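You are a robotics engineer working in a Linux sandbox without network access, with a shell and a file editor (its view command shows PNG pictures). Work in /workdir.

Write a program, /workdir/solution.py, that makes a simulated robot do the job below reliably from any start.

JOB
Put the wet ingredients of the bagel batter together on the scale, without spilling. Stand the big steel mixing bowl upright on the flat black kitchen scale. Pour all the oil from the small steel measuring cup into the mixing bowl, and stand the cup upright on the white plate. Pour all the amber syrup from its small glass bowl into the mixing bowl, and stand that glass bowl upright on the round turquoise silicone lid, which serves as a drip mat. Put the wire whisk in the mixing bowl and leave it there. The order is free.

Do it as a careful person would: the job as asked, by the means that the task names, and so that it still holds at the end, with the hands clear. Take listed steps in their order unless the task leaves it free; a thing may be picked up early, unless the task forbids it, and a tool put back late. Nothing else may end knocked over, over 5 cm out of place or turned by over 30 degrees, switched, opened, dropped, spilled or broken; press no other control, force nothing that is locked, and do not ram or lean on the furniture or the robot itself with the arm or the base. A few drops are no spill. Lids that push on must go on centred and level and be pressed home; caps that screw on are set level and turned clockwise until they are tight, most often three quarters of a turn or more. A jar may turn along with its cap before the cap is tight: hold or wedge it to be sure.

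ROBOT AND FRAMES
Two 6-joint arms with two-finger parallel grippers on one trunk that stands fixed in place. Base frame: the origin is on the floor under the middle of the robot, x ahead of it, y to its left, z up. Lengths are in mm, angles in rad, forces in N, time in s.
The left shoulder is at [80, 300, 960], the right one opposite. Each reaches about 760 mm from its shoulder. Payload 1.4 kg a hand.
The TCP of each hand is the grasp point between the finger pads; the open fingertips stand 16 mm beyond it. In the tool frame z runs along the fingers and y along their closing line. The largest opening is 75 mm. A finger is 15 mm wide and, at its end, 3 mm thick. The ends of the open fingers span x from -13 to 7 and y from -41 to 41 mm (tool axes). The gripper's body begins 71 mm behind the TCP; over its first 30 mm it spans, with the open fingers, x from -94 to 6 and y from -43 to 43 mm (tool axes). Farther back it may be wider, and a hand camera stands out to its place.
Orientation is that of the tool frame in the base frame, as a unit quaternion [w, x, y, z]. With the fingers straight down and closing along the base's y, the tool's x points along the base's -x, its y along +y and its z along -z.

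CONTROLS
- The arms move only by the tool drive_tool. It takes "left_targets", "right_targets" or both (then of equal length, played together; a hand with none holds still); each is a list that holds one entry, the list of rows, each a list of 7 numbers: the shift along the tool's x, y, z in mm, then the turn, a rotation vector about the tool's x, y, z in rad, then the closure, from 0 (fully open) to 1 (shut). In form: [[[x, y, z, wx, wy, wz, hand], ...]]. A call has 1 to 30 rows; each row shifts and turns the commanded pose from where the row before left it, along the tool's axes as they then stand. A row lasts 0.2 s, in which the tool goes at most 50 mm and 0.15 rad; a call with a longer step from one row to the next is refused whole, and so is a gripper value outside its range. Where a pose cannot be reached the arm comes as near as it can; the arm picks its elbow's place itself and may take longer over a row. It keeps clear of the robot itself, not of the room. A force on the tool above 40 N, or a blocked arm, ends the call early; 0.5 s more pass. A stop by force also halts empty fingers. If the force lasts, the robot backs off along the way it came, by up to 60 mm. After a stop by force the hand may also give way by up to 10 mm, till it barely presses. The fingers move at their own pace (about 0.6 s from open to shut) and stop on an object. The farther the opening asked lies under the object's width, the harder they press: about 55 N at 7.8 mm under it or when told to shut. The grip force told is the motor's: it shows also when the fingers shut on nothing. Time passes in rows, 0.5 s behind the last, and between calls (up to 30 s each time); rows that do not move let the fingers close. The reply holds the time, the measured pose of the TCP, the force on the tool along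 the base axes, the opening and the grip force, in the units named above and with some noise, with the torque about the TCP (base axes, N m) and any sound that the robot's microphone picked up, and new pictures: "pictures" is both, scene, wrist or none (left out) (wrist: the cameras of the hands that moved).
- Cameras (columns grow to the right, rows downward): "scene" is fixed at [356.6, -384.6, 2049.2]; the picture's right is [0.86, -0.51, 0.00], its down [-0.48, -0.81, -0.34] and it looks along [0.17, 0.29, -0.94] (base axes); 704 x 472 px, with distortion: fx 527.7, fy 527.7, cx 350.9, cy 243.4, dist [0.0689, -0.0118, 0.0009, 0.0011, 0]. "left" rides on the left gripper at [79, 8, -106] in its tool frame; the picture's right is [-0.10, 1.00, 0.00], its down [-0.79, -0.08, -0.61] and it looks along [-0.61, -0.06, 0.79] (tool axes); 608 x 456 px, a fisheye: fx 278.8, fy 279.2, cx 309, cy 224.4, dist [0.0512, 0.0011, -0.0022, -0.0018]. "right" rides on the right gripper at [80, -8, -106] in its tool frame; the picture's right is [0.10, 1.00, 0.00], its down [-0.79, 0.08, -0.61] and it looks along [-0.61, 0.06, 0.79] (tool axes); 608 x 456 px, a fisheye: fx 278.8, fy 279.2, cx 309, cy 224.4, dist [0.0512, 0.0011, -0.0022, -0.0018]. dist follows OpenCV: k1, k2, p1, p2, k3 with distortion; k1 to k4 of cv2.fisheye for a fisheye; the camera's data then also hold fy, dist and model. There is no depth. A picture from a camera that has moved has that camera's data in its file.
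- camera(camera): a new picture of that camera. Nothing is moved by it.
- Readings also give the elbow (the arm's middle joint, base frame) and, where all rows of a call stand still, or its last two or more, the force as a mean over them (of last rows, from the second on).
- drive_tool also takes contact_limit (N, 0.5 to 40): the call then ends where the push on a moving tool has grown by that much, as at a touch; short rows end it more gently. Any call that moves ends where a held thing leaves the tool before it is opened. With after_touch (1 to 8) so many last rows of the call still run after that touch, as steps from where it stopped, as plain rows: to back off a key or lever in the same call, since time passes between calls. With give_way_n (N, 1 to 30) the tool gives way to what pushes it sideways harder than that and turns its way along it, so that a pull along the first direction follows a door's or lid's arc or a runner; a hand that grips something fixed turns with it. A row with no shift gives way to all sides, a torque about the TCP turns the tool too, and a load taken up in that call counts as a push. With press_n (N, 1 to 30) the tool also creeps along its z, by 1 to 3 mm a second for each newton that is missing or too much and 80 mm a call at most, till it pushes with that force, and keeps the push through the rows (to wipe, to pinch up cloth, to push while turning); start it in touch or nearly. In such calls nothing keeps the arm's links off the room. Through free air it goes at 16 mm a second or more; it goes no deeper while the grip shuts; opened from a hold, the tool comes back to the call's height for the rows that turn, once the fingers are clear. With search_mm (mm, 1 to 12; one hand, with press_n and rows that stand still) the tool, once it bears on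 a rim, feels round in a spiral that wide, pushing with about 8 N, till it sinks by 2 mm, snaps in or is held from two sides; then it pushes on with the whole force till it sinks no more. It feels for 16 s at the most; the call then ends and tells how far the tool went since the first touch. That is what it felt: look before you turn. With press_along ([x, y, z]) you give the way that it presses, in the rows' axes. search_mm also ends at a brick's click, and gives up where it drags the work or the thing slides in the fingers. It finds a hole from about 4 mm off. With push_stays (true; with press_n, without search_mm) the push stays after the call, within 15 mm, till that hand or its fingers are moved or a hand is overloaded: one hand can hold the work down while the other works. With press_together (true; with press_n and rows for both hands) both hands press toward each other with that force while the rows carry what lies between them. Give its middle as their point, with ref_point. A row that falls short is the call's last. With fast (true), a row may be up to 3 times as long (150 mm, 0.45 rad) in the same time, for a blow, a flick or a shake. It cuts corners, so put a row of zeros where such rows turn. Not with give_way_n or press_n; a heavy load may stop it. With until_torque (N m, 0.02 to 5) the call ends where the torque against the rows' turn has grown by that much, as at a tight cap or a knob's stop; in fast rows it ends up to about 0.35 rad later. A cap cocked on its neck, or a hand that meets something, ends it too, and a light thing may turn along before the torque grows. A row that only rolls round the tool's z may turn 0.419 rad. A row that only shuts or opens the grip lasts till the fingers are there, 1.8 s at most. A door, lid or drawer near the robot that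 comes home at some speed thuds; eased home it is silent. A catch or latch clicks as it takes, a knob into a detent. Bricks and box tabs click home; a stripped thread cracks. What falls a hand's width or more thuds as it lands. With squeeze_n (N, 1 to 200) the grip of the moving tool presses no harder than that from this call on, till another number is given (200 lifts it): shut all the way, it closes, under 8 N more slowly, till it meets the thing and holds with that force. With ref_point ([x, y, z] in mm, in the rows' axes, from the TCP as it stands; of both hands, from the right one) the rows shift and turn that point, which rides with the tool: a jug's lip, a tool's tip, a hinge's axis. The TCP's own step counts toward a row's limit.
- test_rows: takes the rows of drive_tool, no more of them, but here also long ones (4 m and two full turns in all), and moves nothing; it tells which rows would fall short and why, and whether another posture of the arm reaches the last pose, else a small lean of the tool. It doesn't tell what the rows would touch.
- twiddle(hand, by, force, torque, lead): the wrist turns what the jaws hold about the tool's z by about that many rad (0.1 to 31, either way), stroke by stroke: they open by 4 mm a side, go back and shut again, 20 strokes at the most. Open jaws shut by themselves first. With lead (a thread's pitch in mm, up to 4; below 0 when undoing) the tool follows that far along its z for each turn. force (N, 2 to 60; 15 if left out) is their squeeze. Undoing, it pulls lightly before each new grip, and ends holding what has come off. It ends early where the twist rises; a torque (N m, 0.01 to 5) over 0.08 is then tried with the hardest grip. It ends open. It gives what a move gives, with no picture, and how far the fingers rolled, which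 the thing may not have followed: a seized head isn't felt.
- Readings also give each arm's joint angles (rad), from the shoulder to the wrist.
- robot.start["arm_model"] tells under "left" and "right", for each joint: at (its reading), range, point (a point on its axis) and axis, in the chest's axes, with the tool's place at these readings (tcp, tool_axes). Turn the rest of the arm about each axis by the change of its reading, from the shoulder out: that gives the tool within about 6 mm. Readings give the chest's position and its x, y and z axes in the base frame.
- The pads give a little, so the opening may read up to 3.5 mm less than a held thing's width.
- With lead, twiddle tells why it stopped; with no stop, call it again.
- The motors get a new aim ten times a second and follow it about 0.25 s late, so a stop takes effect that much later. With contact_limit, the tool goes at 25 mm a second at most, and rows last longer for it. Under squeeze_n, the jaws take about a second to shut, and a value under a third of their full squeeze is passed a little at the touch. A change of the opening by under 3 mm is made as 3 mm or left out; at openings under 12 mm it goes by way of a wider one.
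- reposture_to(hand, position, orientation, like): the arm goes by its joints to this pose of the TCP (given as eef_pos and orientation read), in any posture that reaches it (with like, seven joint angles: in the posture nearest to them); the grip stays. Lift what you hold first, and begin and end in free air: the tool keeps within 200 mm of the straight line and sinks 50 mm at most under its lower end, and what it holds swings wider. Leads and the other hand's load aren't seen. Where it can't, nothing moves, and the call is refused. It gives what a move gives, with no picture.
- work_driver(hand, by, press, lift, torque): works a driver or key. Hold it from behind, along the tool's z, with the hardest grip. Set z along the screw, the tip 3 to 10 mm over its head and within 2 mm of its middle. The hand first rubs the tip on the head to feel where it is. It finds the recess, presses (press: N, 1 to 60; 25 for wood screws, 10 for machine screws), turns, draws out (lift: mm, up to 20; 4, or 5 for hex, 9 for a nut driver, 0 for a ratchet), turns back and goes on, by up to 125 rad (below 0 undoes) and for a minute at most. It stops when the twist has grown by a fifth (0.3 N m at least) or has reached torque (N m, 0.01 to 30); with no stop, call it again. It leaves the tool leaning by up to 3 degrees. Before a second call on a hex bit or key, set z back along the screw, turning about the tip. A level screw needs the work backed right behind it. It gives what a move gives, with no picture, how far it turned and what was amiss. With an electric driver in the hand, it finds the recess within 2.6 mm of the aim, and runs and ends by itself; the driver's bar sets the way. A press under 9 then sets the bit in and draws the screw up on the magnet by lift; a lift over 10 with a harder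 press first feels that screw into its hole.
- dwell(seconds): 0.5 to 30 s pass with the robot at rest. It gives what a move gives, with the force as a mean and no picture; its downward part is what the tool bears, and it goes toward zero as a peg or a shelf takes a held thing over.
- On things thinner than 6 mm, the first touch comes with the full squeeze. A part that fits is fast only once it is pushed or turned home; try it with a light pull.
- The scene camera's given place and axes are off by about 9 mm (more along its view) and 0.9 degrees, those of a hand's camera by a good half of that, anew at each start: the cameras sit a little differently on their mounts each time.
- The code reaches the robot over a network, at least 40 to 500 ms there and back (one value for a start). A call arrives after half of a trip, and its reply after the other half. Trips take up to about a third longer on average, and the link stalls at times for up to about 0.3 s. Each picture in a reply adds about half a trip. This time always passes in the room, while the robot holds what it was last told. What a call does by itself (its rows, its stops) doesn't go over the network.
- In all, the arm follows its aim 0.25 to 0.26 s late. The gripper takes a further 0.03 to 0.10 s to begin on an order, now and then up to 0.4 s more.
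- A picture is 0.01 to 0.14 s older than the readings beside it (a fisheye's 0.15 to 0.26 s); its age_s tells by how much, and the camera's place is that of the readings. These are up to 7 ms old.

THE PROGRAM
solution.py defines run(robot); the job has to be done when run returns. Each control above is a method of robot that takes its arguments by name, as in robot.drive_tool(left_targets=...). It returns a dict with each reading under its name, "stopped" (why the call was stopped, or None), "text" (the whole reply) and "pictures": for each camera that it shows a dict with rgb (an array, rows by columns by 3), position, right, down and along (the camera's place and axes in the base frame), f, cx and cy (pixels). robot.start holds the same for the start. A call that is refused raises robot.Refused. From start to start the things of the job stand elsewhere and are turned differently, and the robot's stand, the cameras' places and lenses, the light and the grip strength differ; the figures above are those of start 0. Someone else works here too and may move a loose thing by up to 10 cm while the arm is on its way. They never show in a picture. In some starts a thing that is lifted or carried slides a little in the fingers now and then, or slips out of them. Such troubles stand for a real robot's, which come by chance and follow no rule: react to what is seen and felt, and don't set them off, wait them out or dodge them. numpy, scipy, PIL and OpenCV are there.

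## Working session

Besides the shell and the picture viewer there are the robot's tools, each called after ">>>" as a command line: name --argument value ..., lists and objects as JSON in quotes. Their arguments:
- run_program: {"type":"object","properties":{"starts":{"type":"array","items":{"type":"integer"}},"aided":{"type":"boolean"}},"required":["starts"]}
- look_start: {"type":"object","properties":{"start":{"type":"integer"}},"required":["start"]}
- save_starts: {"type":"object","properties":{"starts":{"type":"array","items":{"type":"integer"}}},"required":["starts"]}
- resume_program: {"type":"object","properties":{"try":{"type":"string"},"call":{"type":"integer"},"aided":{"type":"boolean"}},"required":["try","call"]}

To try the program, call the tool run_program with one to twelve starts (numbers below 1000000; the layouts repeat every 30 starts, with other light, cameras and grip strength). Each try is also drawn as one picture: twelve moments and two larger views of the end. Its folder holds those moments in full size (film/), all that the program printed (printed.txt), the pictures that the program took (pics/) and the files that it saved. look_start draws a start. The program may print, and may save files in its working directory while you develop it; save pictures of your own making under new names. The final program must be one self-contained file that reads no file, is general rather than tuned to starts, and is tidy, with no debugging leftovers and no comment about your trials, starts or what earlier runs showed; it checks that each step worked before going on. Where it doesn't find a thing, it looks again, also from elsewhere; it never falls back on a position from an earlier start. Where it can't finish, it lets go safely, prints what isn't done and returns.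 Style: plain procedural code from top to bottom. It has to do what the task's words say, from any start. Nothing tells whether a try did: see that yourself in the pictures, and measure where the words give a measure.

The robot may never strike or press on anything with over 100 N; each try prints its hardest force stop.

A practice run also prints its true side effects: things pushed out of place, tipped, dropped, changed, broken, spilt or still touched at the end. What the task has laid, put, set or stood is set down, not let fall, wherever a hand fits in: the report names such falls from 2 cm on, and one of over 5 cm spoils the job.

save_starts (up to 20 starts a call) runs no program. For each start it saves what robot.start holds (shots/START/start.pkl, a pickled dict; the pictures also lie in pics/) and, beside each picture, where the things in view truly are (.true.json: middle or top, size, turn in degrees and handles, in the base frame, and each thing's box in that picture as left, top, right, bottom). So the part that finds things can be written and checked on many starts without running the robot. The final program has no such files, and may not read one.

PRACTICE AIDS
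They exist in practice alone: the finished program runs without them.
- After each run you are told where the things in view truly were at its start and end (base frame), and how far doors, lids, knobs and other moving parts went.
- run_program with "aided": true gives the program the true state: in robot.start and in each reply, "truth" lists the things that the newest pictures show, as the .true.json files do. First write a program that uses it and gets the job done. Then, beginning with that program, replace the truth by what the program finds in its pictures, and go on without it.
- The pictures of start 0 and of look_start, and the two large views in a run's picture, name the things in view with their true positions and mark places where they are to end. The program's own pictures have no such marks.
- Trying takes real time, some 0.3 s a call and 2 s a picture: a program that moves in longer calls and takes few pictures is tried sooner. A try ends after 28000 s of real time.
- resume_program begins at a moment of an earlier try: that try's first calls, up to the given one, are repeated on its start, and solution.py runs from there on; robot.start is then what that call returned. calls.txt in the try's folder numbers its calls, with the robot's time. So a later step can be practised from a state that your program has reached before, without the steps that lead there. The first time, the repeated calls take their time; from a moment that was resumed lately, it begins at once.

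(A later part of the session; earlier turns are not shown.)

View /workdir/runs/013_start19/film.png

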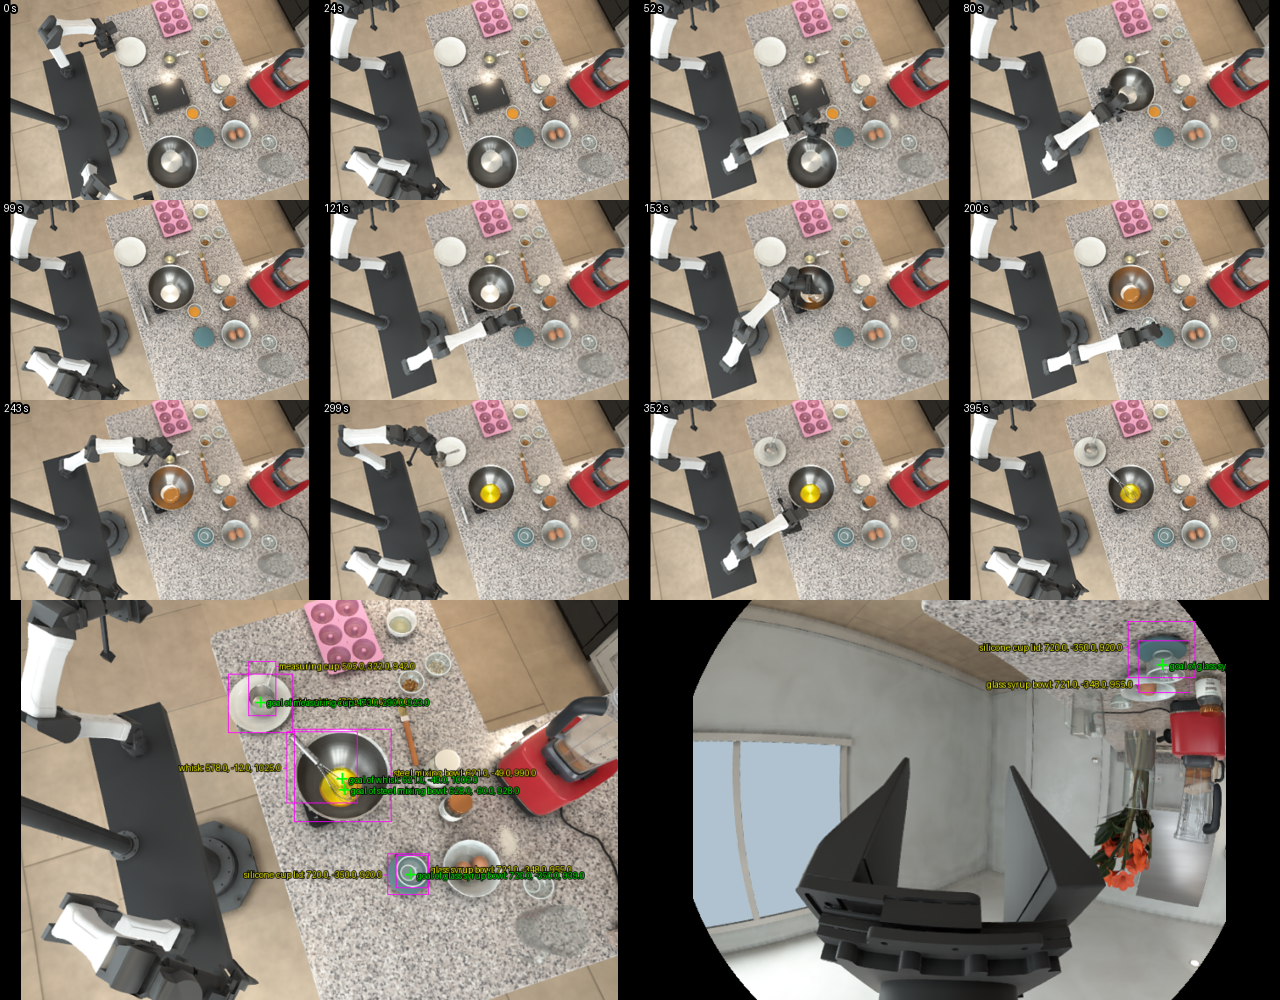

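```bash
cd /workdir; ls; ls src dev runs; wc -l src/*.py; cat src/a_kin.py src/b_geo.py src/c_move.py
```

```text
__pycache__
dev
old
pics
runs
shots
solution.py
src
start0
dev:
all.txt
base.py
dbg.py
e1.py
e2.py
e3.py
e4.py
e5.py
fake.py
fits.py
kin0.py
lib.py
m0.png
m1.png
m2.png
m3.png
m4.png
m5.png
m6.png
mk.sh
mont.py
reach.py
rect.py
show.py
t1.py
t10.py
t11.py
t12.py
t13.py
t14.py
t15.py
t16.py
t17.py
t18.py
t19.py
t2.py
t20.py
t3.py
t4.py
t5.py
t6.py
t7.py
t8.py
t9.py
world.py
z.png

runs:
003_start2
004_start19
005_start19
006_start19
007_start19
008_start19
009_start19
010_start19
011_start19
012_start19
013_start19
013_start5

src:
a_kin.py
b_geo.py
c_move.py
d_cam.py
e_scene.py
f_plan.py
g_job.py
  146 src/a_kin.py
  153 src/b_geo.py
  146 src/c_move.py
  192 src/d_cam.py
  129 src/e_scene.py
  166 src/f_plan.py
  197 src/g_job.py
 1129 total
"""Stand the mixing bowl on the scale, pour syrup and oil into it and lay the whisk in it.

The scene camera finds the things, and a hand's camera corrects their places before each grip.
Every vessel is pinched by its wall. Lengths are in mm, angles in rad.
"""
import itertools

import cv2
import numpy as np
from scipy.spatial.transform import Rotation

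DEG = np.pi / 180
UP = np.array([0.0, 0.0, 1.0])
FLAT = np.array([1.0, 1.0, 0.0])


class Setback(Exception):
    """A step did not work as planned."""


# ---------------------------------------------------------------- small mathematics
# Most functions take whole arrays of vectors, poses or joint angles at once.


def turn(vector):
    """Rotation matrices of rotation vectors."""
    vector = np.array(vector, float)
    return Rotation.from_rotvec(vector.reshape(-1, 3)).as_matrix().reshape(vector.shape + (3,))


def turn_of(matrix):
    """Rotation vectors of rotation matrices."""
    return Rotation.from_matrix(np.array(matrix).reshape(-1, 3, 3)).as_rotvec().reshape(matrix.shape[:-1])


def about(axis, angle):
    return turn(np.multiply.outer(angle, np.eye(3)[axis]))


def apply(matrix, vector):
    return (matrix @ np.asarray(vector, float)[..., None])[..., 0]


def inverse(matrix):
    return np.swapaxes(matrix, -1, -2)


def norm(vector):
    return np.sqrt(np.einsum("...i,...i", vector, vector))


def unit(vector):
    return vector / (norm(vector)[..., None] + 1e-9)


def level(angle):
    """Horizontal unit vectors with these headings."""
    return np.stack([np.cos(angle), np.sin(angle), np.zeros_like(angle)], -1)


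def heading_of(vector):
    return np.arctan2(vector[..., 1], vector[..., 0])


def tilt_of(axes):
    return np.arccos(np.clip(axes[..., 2, 2], -1, 1))


def short_of(value, wanted):
    return np.maximum(wanted - value, 0)


def grid(*values):
    """All combinations of the values, as one array for each."""
    return np.array(list(itertools.product(*values)), float).T


def search(cost, guess, spread, rounds=10, count=160):
    """The parameters of least cost and that cost, by breeding the best samples with ever less noise."""
    random = np.random.default_rng(0)
    best, spread = np.array(guess, float, ndmin=2), np.array(spread, float)
    for share in np.geomspace(1, 0.04, rounds):
        one, two, three = best[random.integers(len(best), size=(3, count))]
        bred = one + random.random((count, 1))**2 * (two - three) + share * spread * random.standard_normal(one.shape)
        tried = np.vstack([best, bred])
        costs = cost(tried)
        best = tried[np.argsort(costs)[:count // 8]]
    return best[0], costs.min()


# ---------------------------------------------------------------- kinematics
# An arm is a dict. Its "skew" and "sag" tell how the hand truly lies against its readings.

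UPPER_ARM, FOREARM, WRIST_LINK = 264.0, 252.25, 74.0
WRIST_TO_TCP = np.array([44.0, 0.0, 166.3])
LINK_TO_TOOL = np.array([[0.0, 0, 1], [0, 1, 0], [-1, 0, 0]])
ELBOW_ZERO = 1.811
JOINT_LOW = np.array([-2.583, -1.536, ELBOW_ZERO - np.pi / 2, -1.536, 0.035, -2.059])
JOINT_HIGH = np.array([3.019, 2.059, 3.054, 1.536, 3.107, 2.059])
JOINT_SPARE = np.array([0.01, 0.01, 0.07, 0.01, 0.01, 0.01])
SHOULDER = np.eye(6)[1]


def arm_chain(arm, q):
    """Shoulder, elbow, forearm's end, wrist, wrist link's axes, TCP and tool axes, as read."""
    side, q = arm["side"], np.moveaxis(q, -1, 0)
    plane = about(2, side * q[0])
    shoulder = arm["base"] + 20 * plane[..., 0]
    elbow = shoulder + UPPER_ARM * (plane @ about(1, q[1] - np.pi / 2))[..., 0]
    end = elbow + FOREARM * (plane @ about(1, q[1] + q[2] - ELBOW_ZERO))[..., 0]
    link = plane @ about(1, q[1] + q[2] + q[3] - np.pi / 2)
    wrist = end + WRIST_LINK * link[..., 0]
    axes = link @ about(2, side * (np.pi / 2 - q[4])) @ about(0, side * q[5]) @ LINK_TO_TOOL
    return shoulder, elbow, end, wrist, link, wrist + axes @ WRIST_TO_TCP, axes


def tool_pose(arm, q):
    """Where the hand truly is at these joint angles: TCP and tool axes."""
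    position, axes = arm_chain(arm, q)[5:]
    return position - arm["sag"] * UP, axes @ arm["skew"]


def solve_arm(arm, position, axes):
    """Joint angles for tool poses, and the slack left to the arm's limits (mm or degrees)."""
    side, axes = arm["side"], axes @ arm["skew"].T
    wrist = position + arm["sag"] * UP - axes @ WRIST_TO_TCP - arm["base"]
    heading = heading_of(wrist)
    m = about(2, -heading) @ axes @ LINK_TO_TOOL.T
    yaw = np.arcsin(np.clip(m[..., 1, 0], -1, 1))
    pitch = np.arctan2(-m[..., 2, 0], m[..., 0, 0])
    roll = np.arctan2(-m[..., 1, 2], m[..., 1, 1])
    out = norm(wrist[..., :2]) - 20 - WRIST_LINK * np.cos(pitch)
    up = wrist[..., 2] + WRIST_LINK * np.sin(pitch)
    span = np.hypot(out, up)
    bend = np.arccos(np.clip((span**2 - UPPER_ARM**2 - FOREARM**2) / (2 * UPPER_ARM * FOREARM), -1, 1))
    upper = np.arctan2(-up, out) - np.arctan2(FOREARM * np.sin(bend), UPPER_ARM + FOREARM * np.cos(bend))
    q = np.stack([side * heading, upper + np.pi / 2, bend + ELBOW_ZERO - np.pi / 2,
                  pitch - upper - bend + np.pi / 2 - ELBOW_ZERO, np.pi / 2 - side * yaw, side * roll], -1)
    to_limits = np.delete(np.minimum(q - JOINT_LOW, JOINT_HIGH - q), 2, -1).min(-1) / DEG
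    return q, np.minimum.reduce([UPPER_ARM + FOREARM - span, span - 170, to_limits, 75 - np.abs(yaw) / DEG])


def raised(arm, q, height):
    """Joint angles with the hand higher by a turn of the shoulder alone, which is the truest move."""
    reach = norm((arm_chain(arm, q)[5] - arm["base"]) * FLAT) - 20
    return q - np.multiply.outer(height / np.maximum(reach, 200), SHOULDER)


# ---------------------------------------------------------------- shapes and clearance
# A thing is a pose (at, axes): the middle of its underside, or for the whisk that of its axis.
# x runs toward the cup's handle, the whisk's wires and the scale's far end.

COUNTER, COUNTER_EDGE, BACK_ROW = 910.0, 380.0, 865.0
HEIGHT = {"bowl": 125.0, "cup": 52.0, "glass": 50.0, "lid": 20.0, "plate": 20.0, "scale": 18.0, "whisk": 0.0}
RADIUS = {"bowl": 129.0, "cup": 39.0, "glass": 42.0, "lid": 57.0, "plate": 99.0, "scale": 139.0}
SEAT = {"scale": np.array([18.0, 0, 18]), "lid": np.array([0.0, 0, 20]), "plate": np.array([0.0, 0, 8])}
TARGET = {"bowl": "scale", "glass": "lid", "cup": "plate", "whisk": "bowl"}
DRAIN_TIME = {"glass": 22.0, "cup": 8.0}
PROFILE = {
    "bowl": np.array([[0, 6], [54.5, 6], [76, 21], [99, 46], [113, 76], [120, 121], [127, 122.0]]),
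    "cup": np.array([[0, 2], [34, 2], [35.5, 46], [37, 50.0]]),
    "glass": np.array([[0, 2], [20, 2], [32, 15], [37.5, 30], [39.8, 48.0]]),
}
SCALE_HALF = np.array([110.0, 85.0])
CUP_HANDLE = np.array([[x, 0, 50, 9.0] for x in range(48, 121, 12)])
WHISK_BALLS = np.array([[x, 0, 0, 10.0] for x in range(-134, -13, 15)]
                       + [[5, 0, 0, 9], [25, 0, 0, 13], [52, 0, 0, 20], [85, 0, 0, 26], [117, 0, 0, 27]])
WHISK_HEIGHT, WHISK_SLOPE = 19.3, 3.7 * DEG
SMALL_RING, LARGE_RING = (level(np.arange(0, 360, step) * DEG) for step in (45, 20))


def shell_balls(name):
    """Balls (x, y, z, radius) that cover a thing, in its own frame."""
    if name == "whisk":
        return WHISK_BALLS
    ring = LARGE_RING if name == "bowl" else SMALL_RING
    balls = np.vstack([np.c_[ring * r + UP * z, np.full(len(ring), 2)] for r, z in PROFILE[name][[1, -3, -1]]])
    return np.vstack([balls, CUP_HANDLE]) if name == "cup" else balls


def finger_balls(opening):
    back = np.array([0, 8, 16, 26, 38, 52.0])
    low, high, thick = 5 + 0.1 * back, -2 - 0.75 * back, np.interp(back, [0, 12, 52], [3, 4.5, 14])
    edges = [np.c_[x, y + 0 * back, 16 - back, 0 * back] for x, y in ((low, 0), (low, thick), (high, 0))]
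    one = np.vstack(edges + [[[0, 16, -58, 15], [-30, 10, -58, 15], [-62, 10, -62, 13]]]) + [0, opening / 2, 0, 0]
    return np.vstack([one, one * [1, -1, 1, 1]])


def hand_balls(arm):
    """The gripper's body, the wrist's barrel, the camera's stalk and, last, the camera."""
    body = [[x, y, -80, 18] for x in (-10, -44, -78) for y in (-28, 28)]
    barrel = [[-44, 0, z, 32] for z in (-112, -145, -180)]
    y = -8.0 * arm["side"]
    return np.array(body + barrel + [[10, y, -128, 7], [35, y, -124, 7], [58, y, -120, 7], [86, y, -115, 16]])


def placed(balls, position, axes):
    """Balls of a frame in the base frame: middles (poses x balls x 3) and radii."""
    return position[..., None, :] + balls[:, :3] @ inverse(axes), balls[:, 3]


def link_balls(arm, q):
    shoulder, elbow, end, wrist, link = arm_chain(arm, q)[:5]
    along = unit(end - elbow)
    root = elbow + 14 * along + 58 * np.cross(along, link[..., 1])
    middles = [shoulder + (elbow - shoulder) * t for t in (0.5, 0.75)] + [elbow]
    middles += [root + (end - root) * t for t in np.linspace(0, 1, 7)] + [wrist + 65 * link[..., 2]]
    return np.stack(middles, -2), np.array([36, 36, 42] + [32] * 6 + [36, 40.0])


def box_distance(outside):
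    """Signed distance to a box, from how far a point lies beyond each pair of its sides."""
    return norm(np.maximum(outside, 0)) + np.minimum(outside.max(-1), 0)


def distance_to(name, local):
    """Distance to a thing from points in its own frame."""
    if name == "whisk":
        return (norm(local[..., None, :] - WHISK_BALLS[::2, :3]) - WHISK_BALLS[::2, 3] - 3).min(-1)
    above = np.abs(local[..., 2:] - HEIGHT[name] / 2) - HEIGHT[name] / 2
    radial = norm(local[..., :2])[..., None]
    if name == "scale":
        return box_distance(np.concatenate([np.abs(local[..., :2]) - SCALE_HALF, above], -1))
    if name not in PROFILE:
        return box_distance(np.concatenate([radial - RADIUS[name], above], -1))
    start, step = PROFILE[name][:-1], np.diff(PROFILE[name], axis=0)
    offset = np.concatenate([radial, local[..., 2:]], -1)[..., None, :] - start
    share = np.clip((offset * step).sum(-1) / (step**2).sum(-1), 0, 1)
    distance = norm(offset - share[..., None] * step).min(-1) - 2
    if name == "cup":
        return np.minimum(distance, box_distance(np.abs(local - [82, 0, 50]) - [45, 10, 2]))
    return distance


def gap(middles, radii, things, counter=True):
    """Least room between the balls and the things, the counter and what stands at its back."""
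    room = np.full(middles.shape[:-1], 200.0)
    if counter:
        room = box_distance(np.stack([COUNTER_EDGE - middles[..., 0], middles[..., 2] - COUNTER], -1))
        room = np.minimum(room, box_distance(middles[..., ::2] * [-1, 1] + [BACK_ROW, -COUNTER - 130]))
    for name, (at, axes) in things.items():
        near = norm(middles - at - UP * HEIGHT[name] / 2) - radii < (140 if name == "glass" else 220)
        room[near] = np.minimum(room[near], distance_to(name, (middles[near] - at) @ axes))
    return (room - radii).min(-1)


def without(things, *names):
    return {name: pose for name, pose in things.items() if name not in names}


def standing(things, name, pose):
    """The pose at the height of what it stands on there: its target or the counter."""
    height = COUNTER
    if name in PROFILE and TARGET[name] in things:
        at, axes = things[TARGET[name]]
        if distance_to(TARGET[name], (pose[0] - at) * FLAT @ axes + UP) < 0:
            height = at[2] + SEAT[TARGET[name]][2]
    return pose[0] * FLAT + height * UP, about(2, heading_of(pose[1][:, 0]))


def room_around(arm, q, things, front=None):
    """Room around the arm and the balls in `front` (tool frame), and between camera and forearm."""
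    pose = tool_pose(arm, q)
    links, link_radii = link_balls(arm, q)
    hand, hand_radii = placed(hand_balls(arm), *pose)
    own = (norm(links[..., :-1, :] - hand[..., -1:, :]) - link_radii[:-1] - hand_radii[-1]).min(-1)
    room = np.minimum.reduce([gap(links, link_radii, things), gap(hand, hand_radii, things), own - 10])
    return room if front is None else np.minimum(room, gap(*placed(front, *pose), things))


def strain(arm, pose, things, front=None, margin=25):
    """Joint angles for tool poses, and a cost for coming near the arm's limits or the things."""
    q, slack = solve_arm(arm, *pose)
    room = room_around(arm, q, things, front)
    return q, 6 * short_of(slack, 1.5) + 0.3 * short_of(slack, 10) + 4 * short_of(room, 6) + 0.5 * short_of(room, margin)


# A hold is the pose of a held thing in the tool frame.


def hold_of(tool, thing):
    return apply(inverse(tool[1]), thing[0] - tool[0]), inverse(tool[1]) @ thing[1]


def thing_pose(hold, tool):
    return tool[0] + apply(tool[1], hold[0]), tool[1] @ hold[1]


def holding_pose(hold, at, axes):
    """Tool poses that bring the held thing to these poses."""
    tool_axes = axes @ inverse(hold[1])
    return at - apply(tool_axes, hold[0]), tool_axes


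def front_balls(arm):
    """The fingers and what they hold."""
    if arm["holds"] is None:
        return finger_balls(arm["opening"])
    return np.vstack([finger_balls(12), np.column_stack(placed(shell_balls(arm["holds"]), *arm["hold"]))])


# ---------------------------------------------------------------- motion
# bot holds the robot, its last readings, the arms and the things. An arm's "aim" is its command.

FULL_OPENING = 75.0
PARKED = np.array([-0.75, -0.45, 1.45, 1.1, np.pi / 2, 0])
LEVERS = np.array([550, 550, 400, 240, 180, 120.0])
LOAD_SAG = {None: 0, "bowl": 18, "glass": 8, "cup": 8, "whisk": 6}


def joints(bot, arm):
    return np.delete(bot["readings"][arm["name"] + "_joint angles"], 2)


def hand_pose(bot, arm):
    return tool_pose(arm, joints(bot, arm))


def grip_width(bot, arm):
    return bot["readings"][arm["name"] + "_grip_width"]


def drive(bot, arm, path, **options):
    """Command these joint angles, one set a row."""
    for first in range(0, len(path), 30):
        part = np.vstack([arm["aim"], path[first:first + 30]])
        positions, axes = arm_chain(arm, part)[5:]
        back = inverse(axes[:-1])
        closure = np.full(len(back), 1 - arm["opening"] / FULL_OPENING)
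        rows = np.c_[apply(back, np.diff(positions, axis=0)), turn_of(back @ axes[1:]), closure]
        bot["readings"] = bot["robot"].drive_tool(**{arm["name"] + "_targets": [rows.tolist()]}, **options)
        arm["aim"] = part[-1]
        position, reached = arm_chain(arm, joints(bot, arm))[5:]
        astray = norm(position - positions[-1]) > 70 or norm(turn_of(reached.T @ axes[-1])) > 20 * DEG
        if bot["readings"]["stopped"] or astray:
            arm["aim"] = joints(bot, arm)
            raise Setback(f"the {arm['name']} arm did not get through ({bot['readings']['stopped']})")


def follow(bot, arm, stops, speed=1.0):
    """Run through these joint angles, starting and ending softly; speed 1 peaks at 200 mm/s."""
    stops = np.vstack([arm["aim"], np.clip(stops, JOINT_LOW + JOINT_SPARE, JOINT_HIGH - JOINT_SPARE)])
    fine = np.vstack([stops[:1]] + [np.linspace(a, b, 20)[1:] for a, b in zip(stops, stops[1:])])
    positions, axes = arm_chain(arm, fine)[5:]
    steps = np.maximum(norm(np.diff(positions, axis=0)) / 40, norm(turn_of(inverse(axes[:-1]) @ axes[1:])) / 0.12)
    length = np.r_[0, np.cumsum(steps + 1e-6)] / speed
    count = int(length[-1] + min(length[-1], 3)) + 1
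    pace = np.minimum(np.minimum(np.arange(1, count + 1), np.arange(count, 0, -1)), 4)
    marks = np.r_[np.cumsum(pace) / pace.sum(), 1] * length[-1]
    drive(bot, arm, np.stack([np.interp(marks, length, joint) for joint in fine.T], -1))


def set_opening(bot, arm, opening, rows=4, **options):
    arm["opening"] = opening
    drive(bot, arm, np.tile(arm["aim"], (rows, 1)), **options)


def settle(bot, arm, goal, within=2.0, tries=9):
    """Move the command on, past the joints' friction, until the soft arm reads the goal."""
    wanted, before = tool_pose(arm, goal), None
    for _ in range(tries):
        now = joints(bot, arm)
        position, axes = tool_pose(arm, now)
        if norm(position - wanted[0]) < within and norm(turn_of(axes.T @ wanted[1])) < 1.5 * DEG:
            return
        step = goal - now
        if before is not None:
            stuck = (np.abs(now - before) < 0.3 * np.abs(step)) & (np.abs(step) * LEVERS > 1)
            step += stuck * np.sign(step) * 2 / LEVERS
        before = now
        follow(bot, arm, goal + np.clip(arm["aim"] + step - goal, -0.1, 0.1), 0.4)


def lower(bot, arm, height, push=12):
    """Turn the shoulder until the TCP is down at this height, or bears on something."""
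    sinking, stalled = False, 0
    for _ in range(24):
        before = hand_pose(bot, arm)[0][2]
        if before < height + 1 or stalled > (push if sinking else push + 30):
            return
        step = min(max(before - height - 8, 4), 25, before - height + 1)
        follow(bot, arm, raised(arm, arm["aim"], -step), 0.3)
        sunk = before - hand_pose(bot, arm)[0][2]
        sinking = sinking or sunk > 0.6 * step
        stalled = 0 if sunk > 0.6 * step else stalled + step - sunk


def via_points(arm, q):
    """Joint angles above, beside and behind a posture, with the hand as level as it is there."""
    position, axes = tool_pose(arm, q)
    up, back, aside = grid([25, 55, 100, 160, 230], [0, 50, 120, 220], [-0.15, 0, 0.15])
    inward = unit((arm["base"] - position) * FLAT)
    points, slack = solve_arm(arm, position + np.outer(up, UP) + np.outer(back, inward), axes)
    points[:, 0] += aside
    return np.vstack([points[slack > 2], raised(arm, q, np.array([30, 60, 120, 200])), np.r_[q[0], PARKED[1:]]])


def find_route(bot, arm, start, goal, margin=28):
    """Stops on a short way to the goal that keeps the margin, or as much room as its two ends have."""
    front, things, ends = front_balls(arm), bot["things"], np.array([start, goal])
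    end_places, end_axes = tool_pose(arm, ends)
    end_room = room_around(arm, ends, things, front)

    def legs(a, b):
        q = np.linspace(*np.broadcast_arrays(a, b), 14, axis=-2)
        positions, axes = tool_pose(arm, q)
        room = room_around(arm, q, things, front)
        wanted = np.minimum(margin, (end_room + 0.25 * norm(positions[..., None, :] - end_places)).min(-1))
        lack = short_of(room, wanted - 2) + 10 * short_of(room, np.minimum(wanted - 4, 6))
        if arm["holds"] in ("cup", "glass"):
            lack += 10 * short_of(max(tilt_of(end_axes @ arm["hold"][1]).max() + DEG, 14 * DEG), tilt_of(axes @ arm["hold"][1])) / DEG
        return norm((b - a) * LEVERS) + 40 * lack.max(-1), lack.max(-1)

    if legs(start, goal)[1] == 0:
        return [goal]
    leaving, arriving = (np.vstack([q, via_points(arm, q)]) for q in ends)
    (out_cost, out_lack), (in_cost, in_lack) = legs(start, leaving), legs(arriving, goal)
    least = out_cost[:, None] + in_cost + norm((leaving[:, None] - arriving) * LEVERS)
    order = np.argsort(least, axis=None)
    best = (np.inf,)
    for batch in np.array_split(order[:900], 12):
        i, j = np.unravel_index(batch, least.shape)
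        if least[i[0], j[0]] > best[0]:
            break
        cost, lack = legs(leaving[i], arriving[j])
        cost, lack = cost + out_cost[i] + in_cost[j], np.maximum.reduce([lack, out_lack[i], in_lack[j]])
        k = cost.argmin()
        best = min(best, (cost[k], lack[k], i[k], j[k]))
    if best[1] > 45:
        raise Setback(f"no free way for the {arm['name']} arm")
    return [leaving[best[2]], arriving[best[3]], goal]


def travel(bot, arm, goal):
    route = np.array(find_route(bot, arm, joints(bot, arm), goal))
    follow(bot, arm, raised(arm, route, LOAD_SAG[arm["holds"]]), 0.5 if arm["holds"] else 1.0)


def park(bot, arm):
    """Take the arm up and aside, and set its command anew."""
    travel(bot, arm, PARKED)
    position, axes = arm_chain(arm, PARKED)[5:]
    x, y, z, w = Rotation.from_matrix(axes).as_quat()
    bot["readings"] = bot["robot"].reposture_to(hand=arm["name"], position=position.tolist(), orientation=[w, x, y, z],
                                                like=np.insert(PARKED, 2, 0).tolist())
```

```bash
cd /workdir; cat src/d_cam.py src/e_scene.py
```

```text
# ---------------------------------------------------------------- pictures and outlines
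# A view is a picture's dict with "axes" (right, down and along as columns) and "lab" added.

RIM = {"bowl": (124.8, 124.0, 4.2, 1.2), "cup": (37.2, 50.6, 1.8, 1.4), "glass": (40.0, 48.0, 2.0, 2.0),
       "lid": (53.0, 16.0, 4.0, 4.0), "plate": (97.0, 18.0, 2.5, 2.0)}  # radius, height, half width, half depth
FLANK = {"bowl": np.array([[76, 19], [100, 45], [114, 75], [120.5, 110]]),
         "cup": np.array([[35.0, 4], [36.2, 46]]),
         "glass": np.array([[23, 2], [31, 10], [36, 19], [39, 29], [40.5, 43]])}
HANDLE_RADIUS, HANDLE_ENDS = 9.0, np.array([[-133, 0, 0], [-19, 0, 0.0]])
ARC = 6
BAND = 0.6
COARSE_BLUR, COARSE_COUNT, FINE_COUNT, FINE_SHARE, ROUNDS = 2.5, 500, 200, 0.3, 12


def view_of(picture):
    axes = np.array([picture["right"], picture["down"], picture["along"]], float).T
    lab = cv2.cvtColor(cv2.GaussianBlur(np.asarray(picture["rgb"], np.float32) / 255, (0, 0), 0.6), cv2.COLOR_RGB2Lab)
    shown = np.pad(np.ones(np.subtract(lab.shape[:2], 6), np.float32), 3)
    return dict(picture, position=np.array(picture["position"], float), axes=turn(turn_of(axes)), lab=lab, shown=shown)


def scene_view(bot):
    """A new picture of the scene camera, with the arms and what they hold marked as not shown."""
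    view = view_of(bot["robot"].camera(camera="scene")["pictures"]["scene"])
    view["position"] += bot["scene shift"]
    for arm in bot["arms"]:
        hand = placed(np.vstack([hand_balls(arm), front_balls(arm)]), *hand_pose(bot, arm))
        for middles, radii in (link_balls(arm, joints(bot, arm)), hand):
            sizes = (radii + 14) * view["f"] / norm(middles - view["position"])
            for spot, size in zip(pixels(view, middles), sizes):
                cv2.circle(view["shown"], (int(spot[0]), int(spot[1])), int(size), 0, -1)
    return view


def hand_view(bot, arm):
    """A new picture of a hand's camera at rest, placed where that camera truly is."""
    set_opening(bot, arm, arm["opening"], 1, pictures="wrist")
    view, tool = view_of(bot["readings"]["pictures"][arm["name"]]), hand_pose(bot, arm)
    at, axes = hold_of(arm_chain(arm, joints(bot, arm))[5:], (view["position"], view["axes"]))
    view["position"], view["axes"] = thing_pose((at + arm["mount"], axes), tool)
    hide_fingers(view, tool, grip_width(bot, arm))
    return view


def hide_fingers(view, tool, width):
    finger = np.array([[4, 0, 16], [4, 4, 16], [5, 6, 4], [9, 13, -28], [9, 22, -45], [-40, 0, -36], [-80, 0, -60.0]])
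    body = grid([-90, 6], [-45, 45], [-100, -50]).T
    for corners in ((finger + [0, width / 2, 0]) * [1, -1, 1], finger + [0, width / 2, 0], body):
        cv2.fillConvexPoly(view["shown"], cv2.convexHull(np.int32(pixels(view, tool[0] + corners @ tool[1].T))), 0)


def pixels(view, points):
    """Where points of the base frame show in the picture."""
    x, y, z = np.moveaxis((points - view["position"]) @ view["axes"], -1, 0)
    k = view["dist"]
    if view["model"] == "fisheye":
        radial = np.hypot(x, y) + 1e-9
        angle = np.arctan2(radial, z)
        scale = angle * np.polyval([*k[3::-1], 1], angle**2) / radial
        u, v = x * scale, y * scale
    else:
        x, y = x / z, y / z
        square = x * x + y * y
        scale = np.polyval([k[4], k[1], k[0], 1], np.minimum(square, 2)) + 2 * (k[2] * y + k[3] * x)
        u, v = x * scale + k[3] * square, y * scale + k[2] * square
    return np.stack([view["cx"] + view["f"] * u, view["cy"] + view["fy"] * v], -1)


def read_at(image, spots):
    """The image's values at pixel places; zero outside of it."""
    flat = np.nan_to_num(spots.reshape(-1, 2), nan=-9).astype(np.float32)
    padded = np.pad(flat, ((0, -len(flat) % 512), (0, 0))).reshape(-1, 512, 2)
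    values = cv2.remap(image, padded, None, cv2.INTER_LINEAR)
    return values.reshape((-1,) + image.shape[2:])[:len(flat)].reshape(spots.shape[:-1] + image.shape[2:])


def straight_arcs(corners, pieces):
    """Arcs along the line between two corners (... x 2 x 3)."""
    share = np.linspace(0, 1, pieces * ARC).reshape(pieces, ARC, 1)
    return corners[..., None, :1, :] * (1 - share) + corners[..., None, 1:, :] * share


def handle_outline(eye):
    toward = HANDLE_RADIUS * unit(eye * [0, 1, 1])[:, None]
    aside, bend = np.cross([1.0, 0, 0], toward), np.linspace(-0.9, 0.9, ARC)[:, None]
    ends = HANDLE_ENDS[:, None] + (np.cos(bend) * toward + np.sin(bend) * aside)[:, None]
    return np.concatenate([straight_arcs(HANDLE_ENDS + side * aside, 5) for side in (1, -1)] + [ends, ends], 1)


def outline(name, eye):
    """Arcs of a thing's outline in its own frame, for each eye (eyes x arcs x points x 3); NaN where hidden."""
    if name == "scale":
        sides = np.array([[[-98, 84, 16], [98, 84, 16]], [[109, -73, 16], [109, 73, 16.0]]])
        return straight_arcs(np.vstack([sides, sides * [-1, -1, 1]]), 3).reshape(1, -1, ARC, 3)
    if name == "whisk":
        return handle_outline(eye)
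    radius, height, width, depth = RIM[name]
    facing, eyes = heading_of(eye)[:, None, None], eye[:, None, None]
    outward = level(facing + np.linspace(0, 2 * np.pi, 12 * ARC, endpoint=False).reshape(12, ARC))
    rim = radius * outward + height * UP
    aside = unit(np.cross(np.cross(UP, outward), rim - eyes))
    reach = aside * [width, width, depth]
    aside = reach * [width, width, depth] / norm(reach)[..., None] + aside * short_of(norm(reach), norm(rim - eyes) / 480)[..., None]
    if name not in FLANK or eye[0, 2] > 600:
        return np.concatenate([rim - aside] + [rim + aside] * (name in FLANK), 1)

    def past_rim(points):
        """How far from the middle the lines of sight cross the rim's plane."""
        share = (height - points[..., 2:]) / np.maximum(eyes[..., 2:] - points[..., 2:], 1)
        return norm((points + share * (eyes - points)) * FLAT)[..., None]

    z = np.linspace(FLANK[name][0, 1], FLANK[name][-1, 1], 3 * ARC)
    r = np.interp(z, FLANK[name][:, 1], FLANK[name][:, 0])
    graze = (r - np.gradient(r, z) * (z - eye[:, 2:])) / norm(eye[:, :2])[:, None]
    graze = np.arccos(np.where(np.abs(graze) < 1, graze, np.nan))
    flanks = np.concatenate([r[:, None] * level(facing[:, 0] + side * graze) + z[:, None] * UP for side in (1, -1)], 1)
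    flanks = flanks.reshape(-1, 6, ARC, 3)
    arcs = [rim - aside, rim + aside, np.where(past_rim(flanks) > radius, flanks, np.nan)]
    if name == "bowl":
        floor = 54.5 * outward + 9 * UP
        arcs.append(np.where(past_rim(floor) < radius - width, floor, np.nan))
    return np.concatenate(arcs, 1)


def slopes_of(view, blur):
    smooth = cv2.GaussianBlur(view["lab"], (0, 0), blur) - BAND * cv2.GaussianBlur(view["lab"], (0, 0), 2 * blur + 1.5)
    smooth *= np.float32([1, 1.5, 1.5]) * np.float32(blur + 1) * (1 + BAND * 0.5)
    return [cv2.Sobel(smooth, cv2.CV_32F, *order, scale=1 / 8) for order in ((1, 0), (0, 1))]


def in_picture(view, spots):
    return (read_at(view["shown"], spots) > 0.99).all(-1)


def edge_strength(view, slopes, arcs):
    """How clearly and evenly the picture changes across each arc, from 0 to 1."""
    spots = pixels(view, arcs)
    tangent = unit(np.gradient(spots, axis=-2)).astype(np.float32)
    across, down = (read_at(slope, spots) for slope in slopes)
    over = across * tangent[..., 1:] - down * tangent[..., :1]
    along = across * tangent[..., :1] + down * tangent[..., 1:]
    signal = norm(over.mean(-2))
    noise = np.sqrt((over.var(-2) + (along**2).mean(-2)).sum(-1))
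    return np.where(in_picture(view, spots), signal / (signal + noise + 3), 0.2)


def fit_pose(view, name, guess, spread, pivot=None):
    """The pose that fits a thing's outline best near a guess, and how well it does (0 to 1).

    The spread tells how far it may be shifted along the guess's axes (mm), and turned about
    these axes through the pivot (degrees).
    """
    spread, pivot = np.array(spread, float) * [1, 1, 1, DEG, DEG, DEG], guess[0] if pivot is None else pivot

    def pose(x):
        swing = turn(x[..., 3:] * spread[3:] @ guess[1].T)
        return pivot + apply(swing, guess[0] - pivot) + x[..., :3] * spread[:3] @ guess[1].T, swing @ guess[1]

    def arcs(x):
        at, axes = pose(x)
        return outline(name, apply(inverse(axes), view["position"] - at)) @ inverse(axes)[:, None] + at[:, None, None]

    free, best = (spread > 0) * 1.0, np.zeros(6)
    coarse = (COARSE_BLUR, COARSE_COUNT) if view["model"] == "fisheye" else (1.0, 100)
    for (blur, count), share in ((coarse, 1.0), ((0.7, FINE_COUNT), FINE_SHARE)):
        slopes = slopes_of(view, blur)
        best = search(lambda x: 0.006 * (x**2).sum(-1) - edge_strength(view, slopes, arcs(x)).mean(-1), best, share * free, ROUNDS, count)[0]
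    shown = in_picture(view, pixels(view, arcs(best[None])))
    return pose(best), edge_strength(view, slopes, arcs(best[None]))[shown].sum() / max(shown.sum(), 0.4 * shown.size)


def calibrate_mount(bot, arm):
    """Find from the open fingers in its picture how far a hand's camera sits off its given place."""
    back = np.linspace(1, 44, 3 * ARC).reshape(3, ARC)
    outer = np.stack([4 + 0.1 * back, np.interp(back, [0, 12, 44], [3.95, 5.1, 11.2]), 16 - back], -1)
    inner = np.stack([0.5 - 0.75 * back, 0 * back - 0.7, 16 - back], -1)
    best = 0
    for posture in (PARKED, PARKED - [0, 0, 0, 0.5, 0, 0], PARKED + [0.7, 0, 0, 0, 0, 0]):
        follow(bot, arm, posture)
        view, (position, axes) = hand_view(bot, arm), hand_pose(bot, arm)
        view["shown"][3:-3, 3:-3] = 1
        finger = np.vstack([outer, inner]) + [0, grip_width(bot, arm) / 2, 0]
        edges, slopes = np.vstack([finger, finger * [1, -1, 1]]), slopes_of(view, 1.0)
        shift, cost = search(lambda x: -edge_strength(view, slopes, position + (edges + x[:, None, None]) @ axes.T).mean(-1),
                             np.zeros(3), np.full(3, 6), 12, 400)
        if -cost > best:
            best, arm["mount"] = -cost, arm["mount"] - shift
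        if best > 0.65:
            break
    follow(bot, arm, PARKED)


# ---------------------------------------------------------------- finding things from above

CELL = 3.0
MAP = np.stack(np.meshgrid(np.arange(300, 930, CELL), np.arange(-850, 850, CELL), [0.0], indexing="ij"), -1)[:, :, 0]
PATTERN = {  # cue, its height, the band that shows it, the band around it that does not
    "bowl": ("steel", 122, (92, 116), (122, 140)), "scale": ("dark", 16, (-90, -5), (5, 18)),
    "plate": ("white", 16, (0, 92), (106, 118)), "lid": ("teal", 18, (0, 50), (62, 72)),
    "glass": ("amber", 17, (0, 27), (38, 50)), "cup": ("olive", 18, (0, 24), (45, 56)),
}
LEAST_MATCH = {"bowl": 0.45, "scale": 0.45, "plate": 0.45, "lid": 0.7, "glass": 0.6, "cup": 0.7, "whisk": 0.55}


def ramp(value, low, high):
    return np.clip((value - low) / (high - low), 0, 1)


def cues_of(view):
    """Images of how well each pixel matches a kind of surface, judged against the counter."""
    stone = pixels(view, MAP[40:180:2, 160:400:2] + COUNTER * UP)
    stone = stone[read_at(view["shown"], stone) > 0.99]
    base = np.median(read_at(view["lab"], stone), axis=0)
    light = view["lab"][..., 0] / base[0]
    a, b = (view["lab"][..., i] - base[i] * light for i in (1, 2))
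    rough = np.sqrt(cv2.GaussianBlur((light - cv2.GaussianBlur(light, (0, 0), 1.5))**2, (0, 0), 1.5))
    smooth = ramp(rough / np.median(read_at(rough, stone)), 0.7, 0.35)
    dark = ramp(light, 0.85, 0.6)
    cues = {"dark": dark, "steel": np.maximum(dark, smooth) if view["model"] == "fisheye" else dark,
            "white": smooth * ramp(light, 1.0, 1.12), "teal": ramp(-a - 0.3 * b, 4, 11),
            "amber": ramp(b, 32, 48), "olive": ramp(b - 1.5 * a, 5, 13) * ramp(b, 48, 38),
            "grey": ramp(np.hypot(a, b), 16, 10), "light": light}
    return {name: cue.astype(np.float32) for name, cue in cues.items()}


def free_cells(view, things, height):
    """Cells of the map at this height which neither the arms nor the things hide."""
    free = cv2.erode(read_at(view["shown"], pixels(view, MAP + height * UP)), np.ones((3, 3))) > 0.99
    for name, (at, axes) in things.items():
        top = at[2] + HEIGHT[name]
        if top > height and name != "whisk":
            share = (view["position"][2] - top) / (view["position"][2] - height)
            local = (view["position"] * (1 - share) + MAP * share - at) * FLAT @ axes + UP * (HEIGHT[name] - 1)
            free &= norm(local[..., :2]) > RADIUS[name] + 2 if name != "scale" else distance_to(name, local) > 2
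    return free


def best_cell(scores, near, farthest):
    """Middle, index and score of the best cell of a stack of maps, on the counter or near a place."""
    allowed = (MAP[..., 0] > COUNTER_EDGE - 10) & (MAP[..., 0] < farthest)
    if near is not None:
        allowed &= norm((MAP - near) * FLAT) < 220
    scores = np.where(allowed, scores, -1)
    index, row, column = np.unravel_index(scores.argmax(), scores.shape)
    return MAP[row, column], index, scores.max()


def mean_over(image, cells):
    """For each cell of a map, the mean over a pattern of cells around it."""
    return cv2.filter2D(np.float32(image), -1, np.float32(cells / cells.sum()))


def pattern_cells(yaw):
    steps = np.arange(-66, 67) * CELL
    return np.stack(np.meshgrid(steps, steps, indexing="ij"), -1) @ about(2, yaw)[:2, :2]


def find_by_surface(view, cues, name, others, near):
    """A thing's rough pose and how well it matches, by a patch of its colour and size."""
    cue, height, *bands = PATTERN[name]
    floor = COUNTER if near is None else near[2]
    free = free_cells(view, others, floor + height)
    image = free * read_at(cues[cue], pixels(view, MAP + (floor + height) * UP))
    yaws, scores = np.arange(-30, 31, 6) * DEG if name == "scale" else np.zeros(1), []
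    for yaw in yaws:
        out = box_distance(np.abs(pattern_cells(yaw)) - SCALE_HALF) if name == "scale" else norm(pattern_cells(yaw))
        parts = [(out >= low) & (out < high) for low, high in bands]
        inside, around = (mean_over(image, part) / (0.3 + 0.7 * mean_over(free, part)) for part in parts)
        scores.append(inside - around)
    at, index, score = best_cell(np.array(scores), near, BACK_ROW - 10)
    return (at + floor * UP, about(2, yaws[index])), score


def find_whisk(view, cues, others, near):
    """The whisk's handle is a bright, even bar on speckled stone; its wires streak on from one end."""
    light, grey = (read_at(cues[cue], pixels(view, MAP + (COUNTER + 14) * UP)) for cue in ("light", "grey"))
    free = free_cells(view, others, COUNTER + 14)
    bright = grey * ramp(100 * light / (cv2.medianBlur(np.uint8(np.clip(100 * light, 0, 255)), 21) + 1.0), 1.0, 1.2)
    slope = np.stack([cv2.Sobel(light, -1, 0, 1), cv2.Sobel(light, -1, 1, 0)], -1)
    slope /= np.median(norm(slope[40:180][free[40:180]]))
    yaws, scores = np.arange(0, 180, 3) * DEG, []
    for yaw in yaws:
        lengthwise, crosswise = np.moveaxis(np.abs(slope @ about(2, yaw)[:2, :2]), -1, 0)
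        bar = np.where(free, bright + ramp(lengthwise, 0.7, 0.1), 0.8)
        streak = free * grey * (crosswise - lengthwise) / (crosswise + lengthwise + 0.5)
        along, across = np.moveaxis(pattern_cells(yaw), -1, 0)
        middle, short = np.abs(across) < 4.5, np.abs(along) < 56
        left, right = (mean_over(bar, short & (np.abs(across - aside) < 6)) for aside in (19, -19))
        ends = mean_over(bar, middle & (np.abs(np.abs(along) - 69) < 7))
        handle = 0.5 * mean_over(bar, middle & short) - 0.4 * np.maximum(left, right) - 0.1 * ends
        for way in (1, -1):
            wires = mean_over(streak, np.abs(across) < np.interp(way * along, [64, 170, 198], [6, 28, 20], 0, 0))
            scores.append(handle + 2 * np.minimum(wires, 0.17))
    at, index, score = best_cell(np.array(scores), near, 720)
    yaw = yaws[index // 2] + np.pi * (index % 2)
    return (at + 78 * level(yaw) + (COUNTER + WHISK_HEIGHT) * UP, about(2, yaw) @ about(1, -WHISK_SLOPE)), score


def with_handle(view, cup):
    """The cup's pose, turned to where its handle shows."""
    yaws = np.arange(0, 360, 2) * DEG
    edge = np.array([[50, 8, 50], [118, 9, 50.0]])
    arcs = straight_arcs(np.array([edge, edge * [1, -1, 1]]), 2).reshape(-1, ARC, 3)
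    strength = edge_strength(view, slopes_of(view, 0.7), cup[0] + arcs @ inverse(about(2, yaws))[:, None])
    return cup[0], about(2, yaws[strength.mean(-1).argmax()])


def find(bot, view, cues, name):
    """A thing's pose in a view from above, or None if it does not show."""
    things = bot["things"]
    others, near = without(things, name), things[name][0] if name in things else None
    if name == "whisk":
        pose, match = find_whisk(view, cues, others, near)
        return pose if match > LEAST_MATCH[name] else None
    pose, match = find_by_surface(view, cues, name, others, near)
    if match < LEAST_MATCH[name]:
        return None
    pose = fit_pose(view, name, standing(things, name, pose), (6, 6, 0, 0, 0, 3 * (name == "scale")))[0]
    return with_handle(view, pose) if name == "cup" else pose
```

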